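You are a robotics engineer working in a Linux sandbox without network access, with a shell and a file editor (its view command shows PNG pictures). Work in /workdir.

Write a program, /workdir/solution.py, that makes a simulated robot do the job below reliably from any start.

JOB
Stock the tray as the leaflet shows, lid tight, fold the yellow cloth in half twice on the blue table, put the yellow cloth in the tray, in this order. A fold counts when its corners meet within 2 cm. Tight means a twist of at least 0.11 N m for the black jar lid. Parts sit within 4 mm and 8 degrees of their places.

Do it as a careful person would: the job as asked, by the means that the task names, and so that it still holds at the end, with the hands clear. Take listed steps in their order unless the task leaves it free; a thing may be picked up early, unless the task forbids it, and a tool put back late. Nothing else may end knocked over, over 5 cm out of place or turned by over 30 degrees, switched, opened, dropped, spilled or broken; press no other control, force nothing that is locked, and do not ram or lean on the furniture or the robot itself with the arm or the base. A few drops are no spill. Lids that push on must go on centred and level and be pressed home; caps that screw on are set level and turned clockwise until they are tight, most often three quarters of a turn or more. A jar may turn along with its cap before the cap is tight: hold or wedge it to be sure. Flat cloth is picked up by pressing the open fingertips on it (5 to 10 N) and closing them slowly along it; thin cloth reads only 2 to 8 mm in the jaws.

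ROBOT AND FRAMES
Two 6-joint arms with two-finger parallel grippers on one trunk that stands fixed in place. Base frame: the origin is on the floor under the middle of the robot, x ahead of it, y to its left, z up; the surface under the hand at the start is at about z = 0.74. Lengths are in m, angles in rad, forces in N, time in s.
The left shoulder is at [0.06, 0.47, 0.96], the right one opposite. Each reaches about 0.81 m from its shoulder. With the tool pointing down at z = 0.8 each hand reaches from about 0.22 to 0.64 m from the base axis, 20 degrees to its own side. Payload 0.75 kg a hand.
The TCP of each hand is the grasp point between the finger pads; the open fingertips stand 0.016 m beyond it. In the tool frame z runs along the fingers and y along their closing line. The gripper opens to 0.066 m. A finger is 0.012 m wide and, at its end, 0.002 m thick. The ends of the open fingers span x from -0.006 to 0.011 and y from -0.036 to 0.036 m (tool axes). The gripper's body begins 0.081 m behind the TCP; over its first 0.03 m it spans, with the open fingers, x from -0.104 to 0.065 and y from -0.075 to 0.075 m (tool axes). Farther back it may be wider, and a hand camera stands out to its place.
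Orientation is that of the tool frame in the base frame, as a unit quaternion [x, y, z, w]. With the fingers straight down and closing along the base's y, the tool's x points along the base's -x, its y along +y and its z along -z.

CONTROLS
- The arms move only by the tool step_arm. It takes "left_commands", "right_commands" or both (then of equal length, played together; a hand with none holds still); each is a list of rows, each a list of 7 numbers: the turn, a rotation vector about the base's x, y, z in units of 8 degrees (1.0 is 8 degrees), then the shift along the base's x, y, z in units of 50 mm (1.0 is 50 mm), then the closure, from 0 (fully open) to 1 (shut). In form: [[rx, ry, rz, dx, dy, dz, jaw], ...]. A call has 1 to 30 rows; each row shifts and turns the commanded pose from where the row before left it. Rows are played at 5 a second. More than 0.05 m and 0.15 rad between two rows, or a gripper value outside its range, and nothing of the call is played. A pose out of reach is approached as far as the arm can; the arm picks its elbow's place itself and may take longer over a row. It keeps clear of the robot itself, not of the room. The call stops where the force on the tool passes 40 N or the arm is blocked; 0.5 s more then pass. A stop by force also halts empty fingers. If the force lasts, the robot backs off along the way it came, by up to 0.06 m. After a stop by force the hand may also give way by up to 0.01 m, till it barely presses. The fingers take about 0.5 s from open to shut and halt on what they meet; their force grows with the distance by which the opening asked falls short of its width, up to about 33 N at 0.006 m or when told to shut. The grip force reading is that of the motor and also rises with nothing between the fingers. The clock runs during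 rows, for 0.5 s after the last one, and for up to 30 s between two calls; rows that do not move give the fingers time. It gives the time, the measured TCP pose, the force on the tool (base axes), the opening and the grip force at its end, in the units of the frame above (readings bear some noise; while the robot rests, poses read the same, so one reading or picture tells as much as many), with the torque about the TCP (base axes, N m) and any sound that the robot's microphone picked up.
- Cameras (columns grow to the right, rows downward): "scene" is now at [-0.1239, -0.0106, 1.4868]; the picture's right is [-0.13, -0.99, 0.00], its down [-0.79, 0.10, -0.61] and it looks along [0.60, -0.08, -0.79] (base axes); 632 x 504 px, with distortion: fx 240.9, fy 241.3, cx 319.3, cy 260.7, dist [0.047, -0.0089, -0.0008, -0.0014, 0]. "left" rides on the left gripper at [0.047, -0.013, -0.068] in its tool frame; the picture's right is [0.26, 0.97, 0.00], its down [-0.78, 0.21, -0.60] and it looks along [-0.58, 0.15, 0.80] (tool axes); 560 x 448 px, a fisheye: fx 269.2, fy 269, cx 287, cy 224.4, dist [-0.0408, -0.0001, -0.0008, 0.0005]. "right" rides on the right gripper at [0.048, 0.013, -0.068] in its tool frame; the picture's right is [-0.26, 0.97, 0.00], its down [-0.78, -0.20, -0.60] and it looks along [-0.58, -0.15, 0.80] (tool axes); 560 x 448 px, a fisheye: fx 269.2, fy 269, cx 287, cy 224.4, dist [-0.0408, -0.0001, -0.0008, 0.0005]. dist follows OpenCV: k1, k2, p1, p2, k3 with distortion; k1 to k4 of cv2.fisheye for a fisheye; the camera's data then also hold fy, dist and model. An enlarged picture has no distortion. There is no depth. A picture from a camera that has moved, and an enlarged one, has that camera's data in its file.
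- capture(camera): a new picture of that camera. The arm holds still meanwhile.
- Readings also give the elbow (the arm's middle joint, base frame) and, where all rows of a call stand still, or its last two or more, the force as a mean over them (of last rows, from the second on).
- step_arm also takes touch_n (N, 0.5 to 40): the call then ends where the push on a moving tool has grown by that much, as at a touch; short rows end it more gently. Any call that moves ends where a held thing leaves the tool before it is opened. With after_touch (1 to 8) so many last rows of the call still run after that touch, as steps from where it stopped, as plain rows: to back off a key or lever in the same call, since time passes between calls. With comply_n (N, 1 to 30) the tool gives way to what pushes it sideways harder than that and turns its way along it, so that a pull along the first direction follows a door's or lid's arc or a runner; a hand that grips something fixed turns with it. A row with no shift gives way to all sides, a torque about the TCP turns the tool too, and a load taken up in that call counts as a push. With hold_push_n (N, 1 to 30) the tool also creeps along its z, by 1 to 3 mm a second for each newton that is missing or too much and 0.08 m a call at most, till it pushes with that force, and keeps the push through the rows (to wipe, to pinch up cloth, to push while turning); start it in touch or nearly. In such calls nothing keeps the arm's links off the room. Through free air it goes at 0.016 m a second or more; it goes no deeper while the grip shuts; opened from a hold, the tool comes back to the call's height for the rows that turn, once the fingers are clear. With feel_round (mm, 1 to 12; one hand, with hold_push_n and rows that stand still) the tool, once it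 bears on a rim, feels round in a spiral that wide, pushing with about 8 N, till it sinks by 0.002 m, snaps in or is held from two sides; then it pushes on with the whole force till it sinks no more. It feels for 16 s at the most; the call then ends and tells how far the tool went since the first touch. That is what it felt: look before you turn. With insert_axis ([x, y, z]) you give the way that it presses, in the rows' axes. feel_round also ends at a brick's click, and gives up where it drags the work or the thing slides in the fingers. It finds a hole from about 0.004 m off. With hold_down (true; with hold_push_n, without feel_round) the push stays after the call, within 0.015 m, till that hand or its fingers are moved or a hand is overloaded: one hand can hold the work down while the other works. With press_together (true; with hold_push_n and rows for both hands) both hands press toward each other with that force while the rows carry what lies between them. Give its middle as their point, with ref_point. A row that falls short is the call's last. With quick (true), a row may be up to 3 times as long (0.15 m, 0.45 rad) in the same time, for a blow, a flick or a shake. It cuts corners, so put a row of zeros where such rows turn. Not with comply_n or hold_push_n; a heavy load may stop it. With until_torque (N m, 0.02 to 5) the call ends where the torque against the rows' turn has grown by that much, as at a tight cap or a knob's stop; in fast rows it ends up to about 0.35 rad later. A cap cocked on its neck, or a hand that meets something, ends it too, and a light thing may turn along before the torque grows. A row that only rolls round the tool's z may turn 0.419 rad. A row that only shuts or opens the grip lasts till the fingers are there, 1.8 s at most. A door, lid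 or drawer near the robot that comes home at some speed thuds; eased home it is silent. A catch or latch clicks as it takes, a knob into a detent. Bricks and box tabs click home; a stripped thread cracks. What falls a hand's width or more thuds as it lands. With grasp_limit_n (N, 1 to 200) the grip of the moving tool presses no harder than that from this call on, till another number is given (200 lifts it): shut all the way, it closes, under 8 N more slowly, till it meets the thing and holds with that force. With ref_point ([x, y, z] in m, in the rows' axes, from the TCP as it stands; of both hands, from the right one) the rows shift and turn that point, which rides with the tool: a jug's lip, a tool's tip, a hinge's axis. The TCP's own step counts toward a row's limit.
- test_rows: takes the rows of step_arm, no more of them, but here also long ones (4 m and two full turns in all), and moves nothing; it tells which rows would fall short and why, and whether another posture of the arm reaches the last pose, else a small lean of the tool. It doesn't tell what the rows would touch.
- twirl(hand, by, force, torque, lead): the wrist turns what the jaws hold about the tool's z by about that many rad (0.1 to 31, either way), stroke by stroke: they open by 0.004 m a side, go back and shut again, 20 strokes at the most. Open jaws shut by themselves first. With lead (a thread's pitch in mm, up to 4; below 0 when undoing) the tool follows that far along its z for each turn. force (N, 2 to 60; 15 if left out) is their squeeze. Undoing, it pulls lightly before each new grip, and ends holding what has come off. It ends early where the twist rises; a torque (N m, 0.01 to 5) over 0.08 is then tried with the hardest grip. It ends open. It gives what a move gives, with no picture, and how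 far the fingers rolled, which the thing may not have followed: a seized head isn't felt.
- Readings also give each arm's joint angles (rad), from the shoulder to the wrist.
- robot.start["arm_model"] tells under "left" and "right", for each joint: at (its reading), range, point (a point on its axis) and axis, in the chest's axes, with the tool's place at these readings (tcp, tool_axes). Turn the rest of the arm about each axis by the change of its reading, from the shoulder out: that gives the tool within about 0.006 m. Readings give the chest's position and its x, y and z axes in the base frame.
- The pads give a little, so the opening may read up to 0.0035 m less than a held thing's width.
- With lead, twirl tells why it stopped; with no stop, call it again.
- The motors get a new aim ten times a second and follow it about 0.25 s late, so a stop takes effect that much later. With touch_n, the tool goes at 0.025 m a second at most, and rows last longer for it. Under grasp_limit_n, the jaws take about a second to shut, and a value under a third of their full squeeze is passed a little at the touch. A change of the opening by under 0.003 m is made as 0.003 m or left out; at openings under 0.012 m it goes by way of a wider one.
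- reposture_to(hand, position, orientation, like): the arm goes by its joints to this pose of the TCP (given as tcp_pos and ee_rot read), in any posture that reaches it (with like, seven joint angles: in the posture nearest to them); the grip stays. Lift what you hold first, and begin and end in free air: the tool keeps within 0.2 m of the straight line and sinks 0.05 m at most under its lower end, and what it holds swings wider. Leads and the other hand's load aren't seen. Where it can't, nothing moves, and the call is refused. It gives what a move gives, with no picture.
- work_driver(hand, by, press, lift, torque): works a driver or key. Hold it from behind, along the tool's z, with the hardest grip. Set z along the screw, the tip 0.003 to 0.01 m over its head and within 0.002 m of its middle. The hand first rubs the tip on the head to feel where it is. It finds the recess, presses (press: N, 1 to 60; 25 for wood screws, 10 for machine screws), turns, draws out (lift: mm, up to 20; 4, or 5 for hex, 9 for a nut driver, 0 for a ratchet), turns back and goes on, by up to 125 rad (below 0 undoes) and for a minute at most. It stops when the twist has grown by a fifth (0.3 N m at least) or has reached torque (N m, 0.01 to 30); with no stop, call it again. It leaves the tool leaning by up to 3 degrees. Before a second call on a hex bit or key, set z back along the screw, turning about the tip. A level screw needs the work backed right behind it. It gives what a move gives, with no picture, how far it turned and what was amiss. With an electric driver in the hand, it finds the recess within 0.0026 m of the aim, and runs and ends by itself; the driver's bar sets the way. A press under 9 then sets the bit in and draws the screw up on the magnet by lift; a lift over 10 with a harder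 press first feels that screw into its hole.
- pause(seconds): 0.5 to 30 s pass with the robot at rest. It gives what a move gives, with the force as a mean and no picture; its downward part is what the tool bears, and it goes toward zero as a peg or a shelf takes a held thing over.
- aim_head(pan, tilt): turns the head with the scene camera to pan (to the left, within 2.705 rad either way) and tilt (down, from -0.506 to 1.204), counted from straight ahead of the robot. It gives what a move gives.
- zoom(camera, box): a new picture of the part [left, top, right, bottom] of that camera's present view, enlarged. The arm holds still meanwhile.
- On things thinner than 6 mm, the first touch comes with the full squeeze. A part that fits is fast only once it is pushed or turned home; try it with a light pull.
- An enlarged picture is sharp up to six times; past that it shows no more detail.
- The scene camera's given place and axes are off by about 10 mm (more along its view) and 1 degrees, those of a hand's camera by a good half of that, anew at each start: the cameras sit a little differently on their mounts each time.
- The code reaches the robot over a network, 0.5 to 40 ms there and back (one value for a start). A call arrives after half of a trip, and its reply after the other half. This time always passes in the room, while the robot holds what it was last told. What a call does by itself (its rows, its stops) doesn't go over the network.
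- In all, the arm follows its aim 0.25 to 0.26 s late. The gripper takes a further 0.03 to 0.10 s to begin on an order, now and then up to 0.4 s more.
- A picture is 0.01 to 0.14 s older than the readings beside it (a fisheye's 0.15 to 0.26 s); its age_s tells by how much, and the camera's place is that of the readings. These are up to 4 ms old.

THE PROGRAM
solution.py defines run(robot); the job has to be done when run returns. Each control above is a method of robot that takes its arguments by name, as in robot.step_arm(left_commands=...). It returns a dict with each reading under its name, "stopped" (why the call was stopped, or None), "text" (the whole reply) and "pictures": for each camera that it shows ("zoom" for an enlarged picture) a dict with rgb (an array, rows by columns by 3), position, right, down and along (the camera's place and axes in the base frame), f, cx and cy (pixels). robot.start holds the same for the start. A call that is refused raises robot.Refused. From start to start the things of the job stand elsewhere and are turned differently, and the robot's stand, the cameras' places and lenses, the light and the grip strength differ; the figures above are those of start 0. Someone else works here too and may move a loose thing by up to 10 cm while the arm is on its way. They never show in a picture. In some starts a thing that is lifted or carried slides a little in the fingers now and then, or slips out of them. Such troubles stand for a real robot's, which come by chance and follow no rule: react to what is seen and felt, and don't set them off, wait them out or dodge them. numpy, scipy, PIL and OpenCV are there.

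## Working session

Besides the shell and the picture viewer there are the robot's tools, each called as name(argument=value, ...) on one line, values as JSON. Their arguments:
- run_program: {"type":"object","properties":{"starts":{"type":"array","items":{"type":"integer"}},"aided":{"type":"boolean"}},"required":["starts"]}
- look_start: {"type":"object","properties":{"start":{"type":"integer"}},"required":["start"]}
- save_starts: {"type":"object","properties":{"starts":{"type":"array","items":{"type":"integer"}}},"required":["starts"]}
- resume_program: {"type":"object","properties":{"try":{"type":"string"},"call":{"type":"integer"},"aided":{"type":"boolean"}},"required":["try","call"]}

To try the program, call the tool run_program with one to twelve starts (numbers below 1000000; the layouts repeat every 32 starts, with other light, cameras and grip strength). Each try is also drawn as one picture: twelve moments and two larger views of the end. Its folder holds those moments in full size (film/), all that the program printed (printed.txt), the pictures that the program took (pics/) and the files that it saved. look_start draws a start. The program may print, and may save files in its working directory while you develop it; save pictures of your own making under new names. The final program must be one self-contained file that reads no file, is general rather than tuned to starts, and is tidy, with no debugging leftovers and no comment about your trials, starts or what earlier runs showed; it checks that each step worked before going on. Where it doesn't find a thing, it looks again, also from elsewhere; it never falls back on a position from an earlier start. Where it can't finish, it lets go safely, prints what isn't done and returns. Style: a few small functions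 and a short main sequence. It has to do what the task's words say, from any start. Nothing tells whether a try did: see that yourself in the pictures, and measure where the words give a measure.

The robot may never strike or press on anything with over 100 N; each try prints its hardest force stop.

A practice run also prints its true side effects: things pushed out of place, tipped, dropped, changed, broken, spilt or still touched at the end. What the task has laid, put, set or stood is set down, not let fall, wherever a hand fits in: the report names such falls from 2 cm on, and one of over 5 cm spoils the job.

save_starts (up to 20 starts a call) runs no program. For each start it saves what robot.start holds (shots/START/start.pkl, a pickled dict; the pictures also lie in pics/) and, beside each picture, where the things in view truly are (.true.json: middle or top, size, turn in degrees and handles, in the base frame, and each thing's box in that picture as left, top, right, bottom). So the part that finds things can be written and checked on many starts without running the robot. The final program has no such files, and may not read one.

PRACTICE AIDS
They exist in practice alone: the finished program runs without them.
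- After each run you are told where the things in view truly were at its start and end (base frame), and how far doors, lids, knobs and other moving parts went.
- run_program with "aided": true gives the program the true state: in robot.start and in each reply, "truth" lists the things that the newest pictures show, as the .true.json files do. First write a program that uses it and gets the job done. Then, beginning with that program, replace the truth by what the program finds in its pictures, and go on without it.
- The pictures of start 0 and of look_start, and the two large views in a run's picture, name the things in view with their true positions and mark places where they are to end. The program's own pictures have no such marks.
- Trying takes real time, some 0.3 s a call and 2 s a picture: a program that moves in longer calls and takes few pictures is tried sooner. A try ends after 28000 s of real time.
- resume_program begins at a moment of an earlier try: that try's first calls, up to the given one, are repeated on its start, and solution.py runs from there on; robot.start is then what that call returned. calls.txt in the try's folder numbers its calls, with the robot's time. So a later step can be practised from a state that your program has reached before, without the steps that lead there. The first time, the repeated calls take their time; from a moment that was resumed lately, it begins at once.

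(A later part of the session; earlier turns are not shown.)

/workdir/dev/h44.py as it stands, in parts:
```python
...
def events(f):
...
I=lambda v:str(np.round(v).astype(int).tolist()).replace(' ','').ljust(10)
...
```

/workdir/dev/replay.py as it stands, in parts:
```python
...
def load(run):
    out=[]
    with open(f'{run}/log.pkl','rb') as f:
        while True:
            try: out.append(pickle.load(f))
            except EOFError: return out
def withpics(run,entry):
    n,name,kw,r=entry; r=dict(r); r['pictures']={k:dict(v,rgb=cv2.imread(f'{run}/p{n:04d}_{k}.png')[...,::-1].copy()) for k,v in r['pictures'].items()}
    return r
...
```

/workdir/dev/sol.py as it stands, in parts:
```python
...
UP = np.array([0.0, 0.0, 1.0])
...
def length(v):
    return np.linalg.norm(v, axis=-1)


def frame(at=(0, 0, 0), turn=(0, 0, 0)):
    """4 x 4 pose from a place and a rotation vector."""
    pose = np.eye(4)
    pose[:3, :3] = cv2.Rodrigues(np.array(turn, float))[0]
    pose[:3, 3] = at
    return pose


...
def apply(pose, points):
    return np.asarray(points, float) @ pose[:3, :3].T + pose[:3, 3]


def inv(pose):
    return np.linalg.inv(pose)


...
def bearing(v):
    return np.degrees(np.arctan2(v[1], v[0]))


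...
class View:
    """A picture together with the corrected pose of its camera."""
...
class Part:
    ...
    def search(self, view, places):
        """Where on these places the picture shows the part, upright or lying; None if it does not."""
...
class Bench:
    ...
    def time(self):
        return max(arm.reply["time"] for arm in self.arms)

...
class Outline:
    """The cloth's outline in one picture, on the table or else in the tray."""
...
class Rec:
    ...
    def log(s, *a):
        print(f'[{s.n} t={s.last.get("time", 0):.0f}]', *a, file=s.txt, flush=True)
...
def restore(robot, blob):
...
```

View /tmp/m.png

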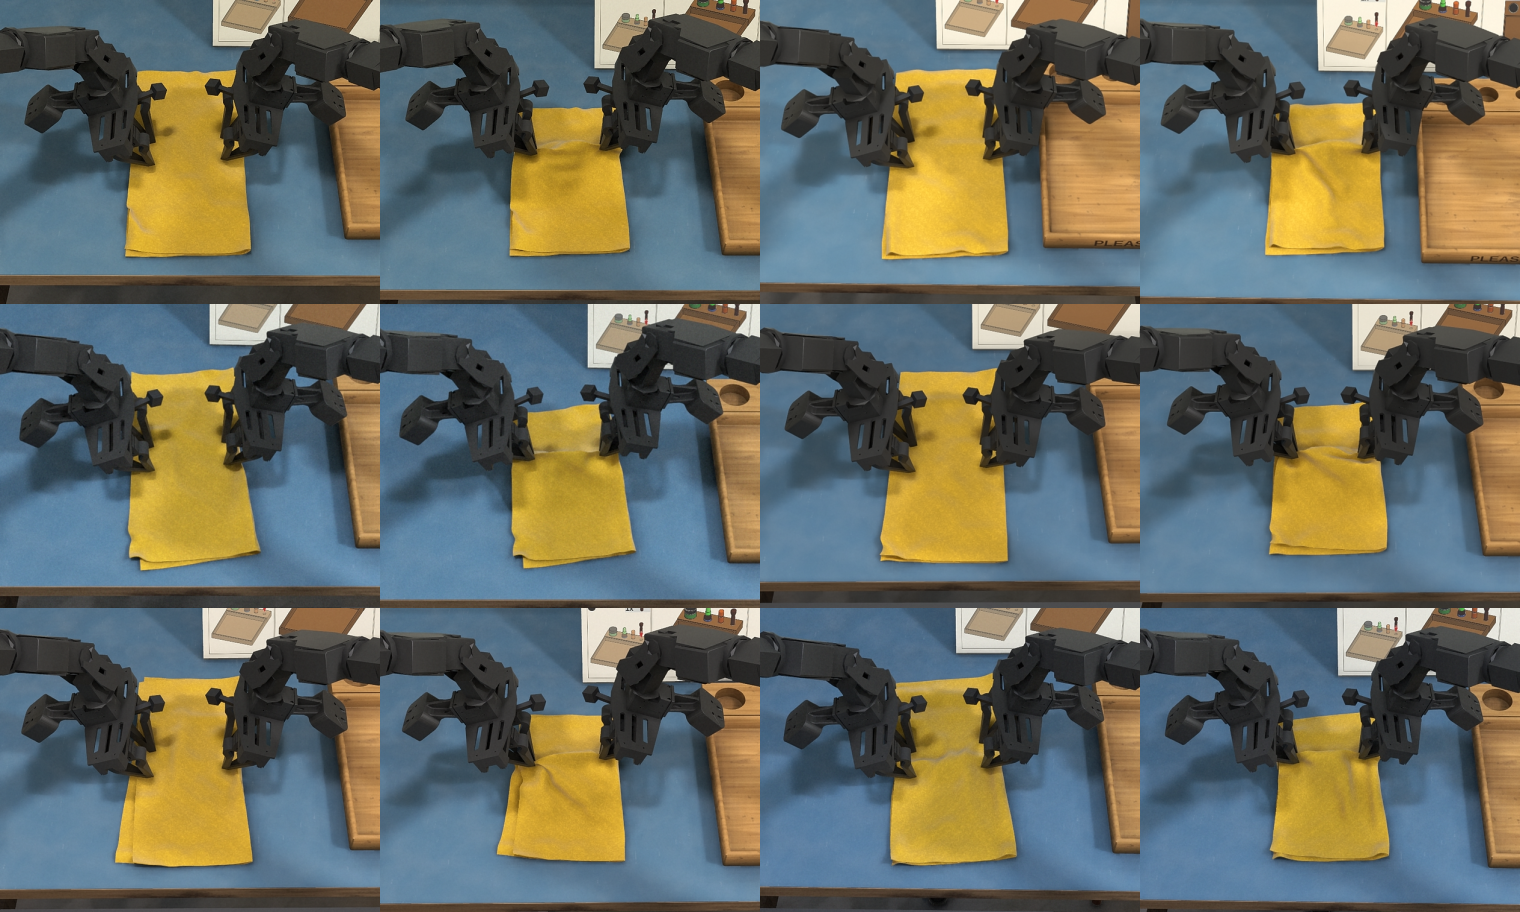

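```bash
cd /workdir; cat > dev/r49.py <<'E'
from replay import *
from h44 import events,I
import itertools
R=[]
def halves(o,tips,reach):
    left,right=tips; pose=frame((left+right)/2,np.radians(bearing(left-right)-90)*UP); x,y,_=apply(inv(pose),o.points).T
    ends=[np.polyfit(y[k],x[k],1) for s in (1,-1) for k in [(abs(y)<reach)&(s*x>0.07)]]
    return np.sum(ends,0)
for run in sorted(glob.glob('runs/04[567]_start*')):
    E=events(run+'/log.txt'); L=None
    st=sorted(glob.glob(f'{run}/*.state'))
    if not st: st=None
    for i,s in enumerate(E):
        if s[0] in('seen4','seen2') and E[i-1][0]=='risen' and st:
            L=L or {e[0]:e for e in load(run)}
            b=restore(None,open(st[-1],'rb').read()); layers=2 if s[0]=='seen4' else 1
            def view(n):
                while 'zoom' not in L[n][3].get('pictures',{}): n-=1
                return View(withpics(run,L[n])['pictures']['zoom'],b.correction)
            flat,down,risen=E[i-3:i]; c=flat[1]; o=np.argsort(c[:,0]); near,far=o[:2],o[2:]
            res=[]
            for e in (down,risen):
                tips=np.array([a[1] for a in e[2]]); o=Outline(b,view(e[3]),tips.mean(0),0.25,layers)
                try: sl,off=halves(o,tips,0.035 if layers==2 else 0.1); res+=[off*1000,sl*160]
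                except Exception as ex: res+=[np.nan]*2
            out=(s[1][near].mean(0)-s[1][far].mean(0))[:2]; c=s[1]
            w3=max(length(c[a]-c[d]) for a,d in itertools.combinations(range(4),2)) if layers==2 else max(min(length(c[a]-c[d]) for d in far) for a in near)
            R.append((layers,run[5:],res,out,w3,[round(a[2]*1000,1) for a in risen[2]]))
pickle.dump(R,open('/tmp/R.pkl','wb'))
for layers in (1,2):
    for r in sorted([r for r in R if r[0]==layers],key=lambda r:r[4]): print(r[0],r[1].ljust(13),'down',I(r[2][:2]),'risen',I(r[2][2:]),'out',I(r[3]),round(r[4]),r[5])
    D=np.array([np.r_[r[2],r[3]] for r in R if r[0]==layers and r[4]<62 and np.isfinite(r[2]).all()])
    for name,cols in (('down',[0,1]),('risen',[2,3])):
        A=np.c_[D[:,cols],np.ones(len(D))]; x=np.linalg.lstsq(A,D[:,4:6],rcond=None)[0]; print(name,x.T.round(2).tolist(),D[:,4:6].std(0).round(1),(D[:,4:6]-A@x).std(0).round(1))
E
python3 dev/r49.py
```

```text
1 047_start133  down [-6,14]    risen [0,-4]     out [0,0]      6 [2.2, 2.2]
1 047_start28   down [-4,14]    risen [-3,-2]    out [-1,-4]    8 [2.4, 2.3]
1 045_start82   down [-10,15]   risen [0,-3]     out [-2,4]     9 [2.1, 1.8]
1 047_start196  down [-10,11]   risen [-2,-5]    out [-2,2]     9 [1.9, 1.9]
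1 047_start29   down [-7,22]    risen [-4,-3]    out [3,-2]     9 [2.3, 2.1]
1 045_start28   down [-5,11]    risen [0,-5]     out [-2,6]     9 [2.0, 2.2]
1 045_start29   down [-9,7]     risen [2,-9]     out [-2,-2]    10 [2.1, 2.3]
1 047_start30   down [-10,16]   risen [3,-7]     out [2,-4]     12 [1.8, 8.7]
1 047_start118  down [-6,23]    risen [3,1]      out [-4,8]     12 [2.0, 1.8]
1 047_start82   down [-4,14]    risen [2,-1]     out [0,5]      12 [2.1, 1.8]
1 045_start194  down [-4,14]    risen [1,2]      out [-5,-7]    14 [1.9, 2.1]
1 047_start87   down [-4,1]     risen [-3,-4]    out [-4,10]    14 [2.3, 2.1]
1 045_start200  down [0,-3]     risen [0,2]      out [4,6]      15 [2.0, 1.9]
1 045_start196  down [-2,12]    risen [-5,-4]    out [-2,-5]    16 [1.9, 1.8]
1 045_start200  down [-2,4]     risen [-1,4]     out [2,8]      16 [2.0, 1.9]
1 045_start194  down [-6,19]    risen [-2,5]     out [-4,2]     19 [2.1, 1.9]
1 045_start87   down [-5,5]     risen [-4,-2]    out [2,-10]    20 [2.3, 2.1]
1 047_start194  down [-10,13]   risen [-5,1]     out [-8,13]    21 [1.9, 2.1]
1 047_start27   down [-6,25]    risen [4,-1]     out [4,-11]    21 [2.0, 2.3]
1 045_start30   down [-12,20]   risen [-2,-3]    out [-1,4]     21 [2.5, 1.9]
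1 045_start82   down [-2,11]    risen [1,-13]    out [-2,-16]   22 [2.1, 2.1]
1 045_start87   down [-1,2]     risen [-3,0]     out [2,-12]    23 [2.1, 2.1]
1 047_start202  down [-6,-18]   risen [10,-14]   out [8,-9]     29 [2.3, 2.1]
1 045_start27   down [-8,13]    risen [-2,-11]   out [1,-19]    32 [2.0, 2.0]
1 045_start27   down [-5,20]    risen [4,-5]     out [0,-22]    32 [2.0, 2.0]
down [[0.07, -0.14, 1.67], [-0.66, -0.09, -4.84]] [3.4 9.1] [3.1 8.8]
risen [[0.41, -0.1, -0.54], [-0.21, 0.87, 0.62]] [3.4 9.1] [3.  7.9]
2 047_start133  down [-21,-5]   risen [-5,6]     out [-4,4]     18 [2.9, 6.8]
2 045_start194  down [-12,112]  risen [5,-19]    out [-4,-4]    18 [3.4, 3.2]
2 047_start29   down [-26,-30]  risen [-4,24]    out [4,14]     22 [3.0, 8.0]
2 045_start194  down [-16,108]  risen [0,27]     out [3,4]      22 [2.5, 1.9]
2 045_start87   down [-11,67]   risen [-4,-16]   out [-9,-4]    22 [2.9, 2.7]
2 045_start82   down [-19,121]  risen [-5,46]    out [-6,-2]    23 [2.1, 3.4]
2 045_start196  down [-17,107]  risen [-4,-18]   out [-9,-13]   24 [3.0, 2.9]
2 047_start118  down [-19,-56]  risen [-12,43]   out [-8,19]    25 [2.4, 3.6]
2 047_start196  down [-25,40]   risen [3,-12]    out [6,0]      26 [3.2, 3.7]
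2 047_start27   down [-21,-89]  risen [-12,16]   out [-1,12]    28 [3.1, 3.5]
2 045_start30   down [-14,127]  risen [5,-20]    out [0,-14]    28 [4.3, 1.9]
2 047_start194  down [-22,-28]  risen [-8,-35]   out [-18,-6]   30 [2.7, 2.9]
2 047_start28   down [-21,-18]  risen [-1,49]    out [14,23]    36 [3.0, 3.8]
2 045_start27   down [-14,129]  risen [2,28]     out [20,7]     42 [2.7, 3.1]
2 047_start202  down [-25,11]   risen [-4,38]    out [18,24]    49 [3.6, 3.0]
2 045_start27   down [-19,125]  risen [-8,93]    out [-8,0]     57 [2.0, 2.3]
2 045_start82   down [-15,134]  risen [2,42]     out [1,6]      57 [2.1, 3.4]
2 045_start28   down [-13,108]  risen [-5,-22]   out [-35,2]    60 [2.3, 2.2]
2 045_start87   down [-10,67]   risen [-9,5]     out [-2,16]    75 [1.9, 2.9]
2 047_start30   down [-18,-75]  risen [-3,42]    out [8,26]     76 [7.0, 2.9]
2 047_start82   down [-23,-2]   risen [1,7]      out [6,5]      89 [7.3, 3.1]
2 045_start29   down [-13,120]  risen [-2,2]     out [0,-7]     93 [2.3, 3.2]
2 047_start87   down [-22,5]    risen [-12,26]   out [2,-12]    224 [7.0, 7.0]
down [[-1.28, 0.04, -27.18], [-0.47, -0.07, -0.99]] [12.6 10.8] [11.8  8.6]
risen [[1.29, 0.2, -1.05], [-0.39, 0.17, 0.21]] [12.6 10.8] [9.7 8.8]
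```

```bash
cd /workdir; python3 - <<'E'
import glob,os,re,time
for r in ('042','043','045','046','047'):
    for d in sorted(glob.glob(f'runs/{r}_start*'))[:12]:
        ps=sorted(glob.glob(d+'/p[0-9]*.png')); t=[os.path.getmtime(p) for p in ps]
        L=open(d+'/log.txt').read().splitlines(); sim=int(re.findall(r't=(\d+)\]',' '.join(L[-5:]))[-1])
        print(d[5:],len(ps),time.strftime('%H:%M',time.gmtime(min(t))),time.strftime('%H:%M',time.gmtime(max(t))),sim,round((max(t)-min(t))/sim,2),end=' | ')
    print()
E
head -12 runs/047_start27/calls.txt | cut -c1-250; ls runs/047_start27/pics | head; cat runs/047_start27/printed.txt | head; which pyflakes; python3 -m pyflakes --version; python3 -m pylint --version
```

```text
042_start115 106 06:16 06:40 674 2.1 | 042_start118 125 06:16 06:50 918 2.24 | 042_start119 144 06:16 06:59 1120 2.28 | 042_start128 101 06:16 06:40 641 2.25 | 042_start129 104 06:16 06:39 651 2.13 | 042_start130 105 06:16 06:40 664 2.18 | 042_start132 139 06:16 06:57 1061 2.34 | 042_start133 162 06:16 06:54 1127 2.03 | 042_start134 95 06:16 06:39 592 2.36 | 042_start135 104 06:16 06:37 633 2.07 | 042_start136 116 06:16 06:42 763 2.05 | 042_start142 107 06:16 06:40 684 2.17 | 
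043_start163 133 07:27 08:02 835 2.51 | 043_start171 128 07:27 07:59 771 2.43 | 043_start172 159 07:27 08:04 966 2.31 | 043_start175 159 07:27 08:07 1012 2.34 | 043_start176 123 07:28 07:57 716 2.4 | 043_start177 130 07:28 08:02 826 2.46 | 043_start178 129 07:28 07:57 742 2.33 | 043_start180 135 07:27 07:58 802 2.32 | 043_start181 159 07:28 08:13 1102 2.45 | 043_start184 144 07:27 08:11 1046 2.48 | 043_start185 131 07:28 08:00 804 2.38 | 043_start186 141 07:28 08:00 839 2.28 | 
045_start118 89 09:56 11:04 837 4.86 | 045_start133 90 09:57 11:08 807 5.24 | 045_start194 84 09:56 11:03 880 4.58 | 045_start196 86 09:56 11:05 828 5.0 | 045_start200 76 09:57 10:50 771 4.08 | 045_start202 84 09:56 11:03 835 4.78 | 045_start27 94 09:56 11:09 940 4.62 | 045_start28 84 09:57 11:04 852 4.68 | 045_start29 92 09:56 11:15 940 5.04 | 045_start30 85 09:57 11:04 830 4.85 | 045_start82 92 09:57 11:15 981 4.77 | 045_start87 86 09:57 11:07 931 4.46 | 
046_start118 59 11:35 12:11 539 4.03 | 046_start133 56 11:35 12:09 478 4.33 | 046_start194 53 11:34 12:12 523 4.38 | 046_start196 46 11:34 12:15 556 4.41 | 046_start200 59 11:35 12:14 494 4.78 | 046_start202 48 11:35 12:19 633 4.19 | 046_start27 51 11:35 12:13 489 4.63 | 046_start28 61 11:34 12:25 718 4.26 | 046_start29 46 11:35 12:18 636 4.08 | 046_start30 59 11:34 12:25 689 4.49 | 046_start82 49 11:34 12:11 512 4.33 | 046_start87 48 11:34 12:18 588 4.48 | 
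047_start118 71 12:36 13:20 686 3.83 | 047_start133 68 12:36 13:21 691 3.88 | 047_start194 68 12:36 13:22 660 4.17 | 047_start196 63 12:37 13:15 621 3.66 | 047_start200 76 12:37 13:23 667 4.16 | 047_start202 75 12:37 13:22 701 3.84 | 047_start27 70 12:37 13:16 670 3.5 | 047_start28 69 12:36 13:23 686 4.05 | 047_start29 64 12:37 13:17 667 3.62 | 047_start30 68 12:36 13:20 662 3.96 | 047_start82 72 12:37 13:20 666 3.86 | 047_start87 71 12:36 13:18 650 3.81 | 
1 2.0 s step_arm
2 4.4 s step_arm
3 5.5 s aim_head
4 5.5 s capture
5 5.8 s zoom
6 8.2 s step_arm
7 8.9 s step_arm
8 9.0 s capture
9 10.7 s step_arm
10 11.5 s step_arm
11 11.5 s capture
12 14.5 s step_arm
000_left.json
000_left.png
000_right.json
000_right.png
000_scene.json
000_scene.png
005_scene.json
005_scene.png
006_zoom.json
006_zoom.png
practice time is upwhich: no pyflakes in (/usr/local/sbin:/usr/local/bin:/usr/sbin:/usr/bin:/sbin:/bin)
python3.13: No module named pyflakes
python3.13: No module named pylint
```

```bash
cd /workdir; python3 - <<'E'
import glob,os,re,time,numpy as np
for d in ['runs/043_start175','runs/043_start181','runs/043_start184','runs/044_start200','runs/044_start27','runs/045_start29','runs/046_start28','runs/047_start28','runs/047_start200']:
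    T={int(l.split()[0]):float(l.split()[1]) for l in open(d+'/calls.txt') if l[0].isdigit()}
    ps=sorted(glob.glob(d+'/p[0-9]*.png')); P=[(T.get(int(os.path.basename(p)[1:5]),0),os.path.getmtime(p)) for p in ps]
    P=np.array(P); g=np.arange(0,P[-1,0],100); r=np.interp(g,P[:,0],P[:,1]); print(d,time.strftime('%H:%M',time.gmtime(P[0,1])),np.round(np.diff(r)/100,1))
E
```

```text
runs/043_start175 07:27 [1.9 1.7 1.5 1.5 1.6 2.5 3.3 2.7 3.1 3.5]
runs/043_start181 07:28 [2.  1.6 1.5 1.5 3.5 3.2 3.3 3.3 2.5 1.8 2.7]
runs/043_start184 07:27 [1.9 1.8 1.5 1.6 2.9 3.8 3.6 3.5 3.  1.8]
runs/044_start200 08:47 [1.8 3.5 3.7 5.3 4.2 3.7]
runs/044_start27 08:47 [1.8 3.  3.  2.7 6. ]
runs/045_start29 09:56 [2.1 5.9 6.9 6.2 6.1 6.3 4.5 3.9 3.7]
runs/046_start28 11:34 [2.5 4.7 4.9 4.9 4.6 3.5 4.4]
runs/047_start28 12:36 [1.8 4.3 4.3 4.2 4.9 4.8]
runs/047_start200 12:37 [2.  5.1 4.7 4.7 4.3 4.7]
```

```bash
cd /workdir; grep -h "closed" runs/04[567]_start*/log.txt | cut -c1-130 | grep -v "0.036 0.036\]" | head -5; python3 - <<'E'
import glob,re,sys,numpy as np
sys.path.insert(0,'dev')
from h44 import events
print('--- closings (2 layers / take back)')
for f in sorted(glob.glob('runs/04[67]_start*/log.txt')):
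    t=open(f).read(); print(f[5:-8].ljust(13),[(re.sub(r'\s+',' ',a),re.findall(r'0\.\d+',b),c[:12]) for a,b,c in re.findall(r'closed (\[.*?\]) (\[.*?\]) ?(.*)',t)][1:], re.findall(r'mismatch (\d+)',t))
print('--- strips')
rows=[]
for f in sorted(glob.glob('runs/04[567]_start*/log.txt')):
    E=events(f); t=open(f).read()
    for i,s in enumerate(E):
        if s[0]=='seen2' and E[i-1][0]=='risen':
            m=re.search(r'\[%d t=\d+\] quad 2 \[(.*?)\] \[(.*?)\]'%s[3],t); sides,flaws=(np.array(g.split(),float) for g in m.groups())
            c=s[1]; o=np.argsort(c[:,1]); w=max(np.linalg.norm(c[o[0]]-c[o[1]]),np.linalg.norm(c[o[2]]-c[o[3]]))
            old=np.hypot(2*max(sides[1]-158,sides[3]-160,0),max(sides[2]-sides[0]-3,0))
            rows.append((round(w),f[5:-8],sides.astype(int),flaws.astype(int),round(old),round(12+0.5*max(flaws[1:3])+0.5*max(sides[1]-160,sides[3]-160,sides[2]-320))))
for r in sorted(rows,key=lambda r:r[0]): print(*r)
print('--- in tray')
for f in sorted(glob.glob('runs/04[57]_start*/log.txt')):
    E=events(f); t=open(f).read()
    for i,s in enumerate(E):
        if s[0]=='seen5' and E[i-1][0]=='stow1':
            m=re.search(r'\[%d t=\d+\] quad 4 \[(.*?)\] \[(.*?)\](.*)'%s[3],t); c=s[1]; p=E[i-2][1]
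            W=lambda c:round(max(np.linalg.norm(a-b) for a in c for b in c))
            print(f[5:-8],W(p),W(c),m[1],'|',m[2],m[3])
E
```

```text
[184 t=289] closed [('left', 0.0023), ('right', 0.0019)] 
[228 t=376] closed [('left', 0.0036), ('right', 0.0034)] 
[268 t=451] closed [('right', 0.0015)] 
[448 t=736] closed [('left', 0.0036), ('right', 0.0021)] 
[492 t=818] closed [('left', 0.0025), ('right', 0.0021)] 
--- closings (2 layers / take back)
046_start118  [] []
046_start133  [] []
046_start194  [] []
046_start196  [] []
046_start200  [] []
046_start202  [] []
046_start27   [] []
046_start28   [] ['6', '35', '18', '22']
046_start29   [] []
046_start30   [] ['1', '0', '30', '17', '11']
046_start82   [] []
046_start87   [] []
047_start118  [('[0.036 0.036]', ['0.002', '0.0018'], ''), ('[0.038 0.036]', ['0.0028', '0.0036'], ''), ('[0.03]', ['0.0018'], '')] ['20', '38', '11']
047_start133  [('[0.042 0.036]', ['0.0076', '0.0076'], '')] ['10', '30', '8']
047_start194  [('[0.038 0.036]', ['0.0027', '0.0032'], ''), ('[0.03]', ['0.0019'], '')] ['17', '46', '24']
047_start196  [('[0.042 0.036]', ['0.004', '0.004'], '')] ['16', '18', '22']
047_start200  [] []
047_start202  [('[0.042 0.036]', ['0.0042', '0.003'], ''), ('[0.03]', ['0.0021'], '')] ['30', '50', '40']
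047_start27   [('[0.038 0.036]', ['0.0218', '0.0218'], 'stopped in r'), ('[0.038 0.036]', ['0.0023', '0.0031'], ''), ('[0.042 0.04 ]', ['0.0031', '0.0043'], ''), ('[0.03]', ['0.0035'], '')] ['9', '43', '29']
047_start28   [('[0.042 0.036]', ['0.003', '0.0038'], ''), ('[0.03]', ['0.0085'], '')] ['2', '52', '37']
047_start29   [('[0.038 0.036]', ['0.0023', '0.0035'], ''), ('[0.042 0.04 ]', ['0.0039', '0.0083'], 'stopped in r'), ('[0.042 0.04 ]', ['0.003', '0.008'], '')] ['3', '38', '4']
047_start30   [('[0.042 0.036]', ['0.0093', '0.0045'], 'stopped in r'), ('[0.042 0.036]', ['0.0072', '0.0029'], ''), ('[0.03]', ['0.0033'], '')] ['6', '89', '15']
047_start82   [('[0.036 0.036]', ['0.0021', '0.0018'], ''), ('[0.038 0.036]', ['0.0091', '0.0047'], 'stopped in r'), ('[0.038 0.036]', ['0.0075', '0.0034'], ''), ('[0.03]', ['0.0042'], '')] ['3', '60', '9']
047_start87   [('[0.042 0.036]', ['0.0074', '0.0072'], '')] ['9', '142']
--- strips
6 047_start133 [314 163 319 158] [2 6 3 1] 10 16
8 046_start30 [316 159 319 160] [0 5 6 2] 2 15
8 047_start28 [317 159 319 160] [0 2 3 2] 2 14
9 045_start28 [314 161 319 159] [1 5 4 2] 6 15
9 045_start82 [315 159 317 162] [1 8 8 0] 4 17
9 047_start196 [317 166 317 156] [1 5 3 0] 16 18
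9 047_start29 [314 159 318 161] [0 6 6 0] 2 16
10 045_start29 [311 163 317 157] [1 3 7 1] 10 17
12 047_start118 [308 166 322 152] [3 8 7 0] 19 19
12 047_start30 [314 161 319 161] [1 5 5 1] 6 15
12 047_start82 [313 159 318 158] [2 6 7 1] 3 15
14 045_start194 [313 158 320 161] [2 6 8 2] 4 16
14 047_start87 [312 157 321 163] [0 8 9 1] 8 18
15 045_start200 [312 160 320 157] [1 6 5 1] 6 15
15 046_start28 [314 158 317 163] [0 5 4 0] 6 16
16 045_start196 [309 163 318 163] [ 1  7 11  1] 12 19
16 045_start200 [310 160 322 156] [2 8 6 0] 10 17
19 045_start194 [314 164 320 161] [ 1 10  5  1] 12 19
20 045_start87 [307 162 318 164] [ 1  9 12  2] 11 20
21 045_start30 [315 159 317 161] [7 3 5 1] 2 15
21 047_start194 [314 163 324 168] [ 1  9 18  0] 17 25
21 047_start27 [314 162 321 159] [1 5 9 3] 9 18
22 045_start82 [315 162 329 159] [ 3 10  9  3] 14 22
23 045_start87 [316 162 317 159] [1 5 4 1] 8 16
29 047_start202 [309 155 322 174] [ 3  5 11  1] 30 24
32 045_start27 [313 160 324 163] [ 2  3 12  4] 10 20
32 045_start27 [311 168 328 156] [ 2 20  5  2] 24 26
--- in tray
045_start194 18 19 161. 157. 159. 161. | 0. 6. 5. 2.  [ 0.404  -0.2793  0.754 ] -1.3
045_start194 22 20 167. 152. 160. 164. |  9.  4. 16.  5.  [ 0.3956 -0.2848  0.754 ] 4.4
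045_start27 57 58 146. 173. 164. 139. | 18. 21.  4.  4.  [ 0.3907 -0.2803  0.754 ] 7.3
045_start29 93 98 166. 161. 171. 164. | 14. 11.  4. 18.  [ 0.4116 -0.2671  0.754 ] -3.8
045_start82 57 57 181. 164. 166. 127. | 29. 13.  2.  4.  [ 0.4116 -0.3155  0.754 ] -1.0
045_start87 22 26 166. 173. 155. 143. | 17. 13.  4.  1.  [ 0.4556 -0.2238  0.754 ] -0.4
047_start118 25 23 164. 159. 162. 157. |  1. 19.  1.  6.  [ 0.4423 -0.2795  0.754 ] -5.3
047_start133 18 18 162. 157. 154. 160. | 4. 2. 3. 3.  [ 0.4014 -0.1751  0.754 ] 8.4
047_start194 30 24 170. 158. 158. 161. |  9.  5. 12.  0.  [ 0.3979 -0.2833  0.754 ] 6.2
047_start196 26 31 169. 158. 154. 160. | 1. 1. 1. 6.  [ 0.3986 -0.2762  0.754 ] 3.7
047_start202 49 46 178. 179. 156. 166. | 30.  4.  5.  7.  [ 0.4102 -0.269   0.754 ] 6.0
047_start27 28 26 172. 153. 150. 166. | 23.  4. 15.  6.  [ 0.3917 -0.2823  0.754 ] 14.1
047_start28 36 36 174. 179. 155. 159. | 21.  2.  1.  2.  [ 0.3944 -0.2762  0.754 ] -2.5
047_start29 22 20 160. 168. 160. 167. | 10.  8.  8.  4.  [ 0.4012 -0.2812  0.754 ] 4.2
047_start30 76 75 166. 148. 165. 158. | 10. 12. 18.  1.  [ 0.3945 -0.2733  0.754 ] -14.5
047_start82 89 82 157. 154. 165. 158. | 13.  5. 10.  1.  [ 0.4144 -0.3323  0.754 ] 0.1
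```

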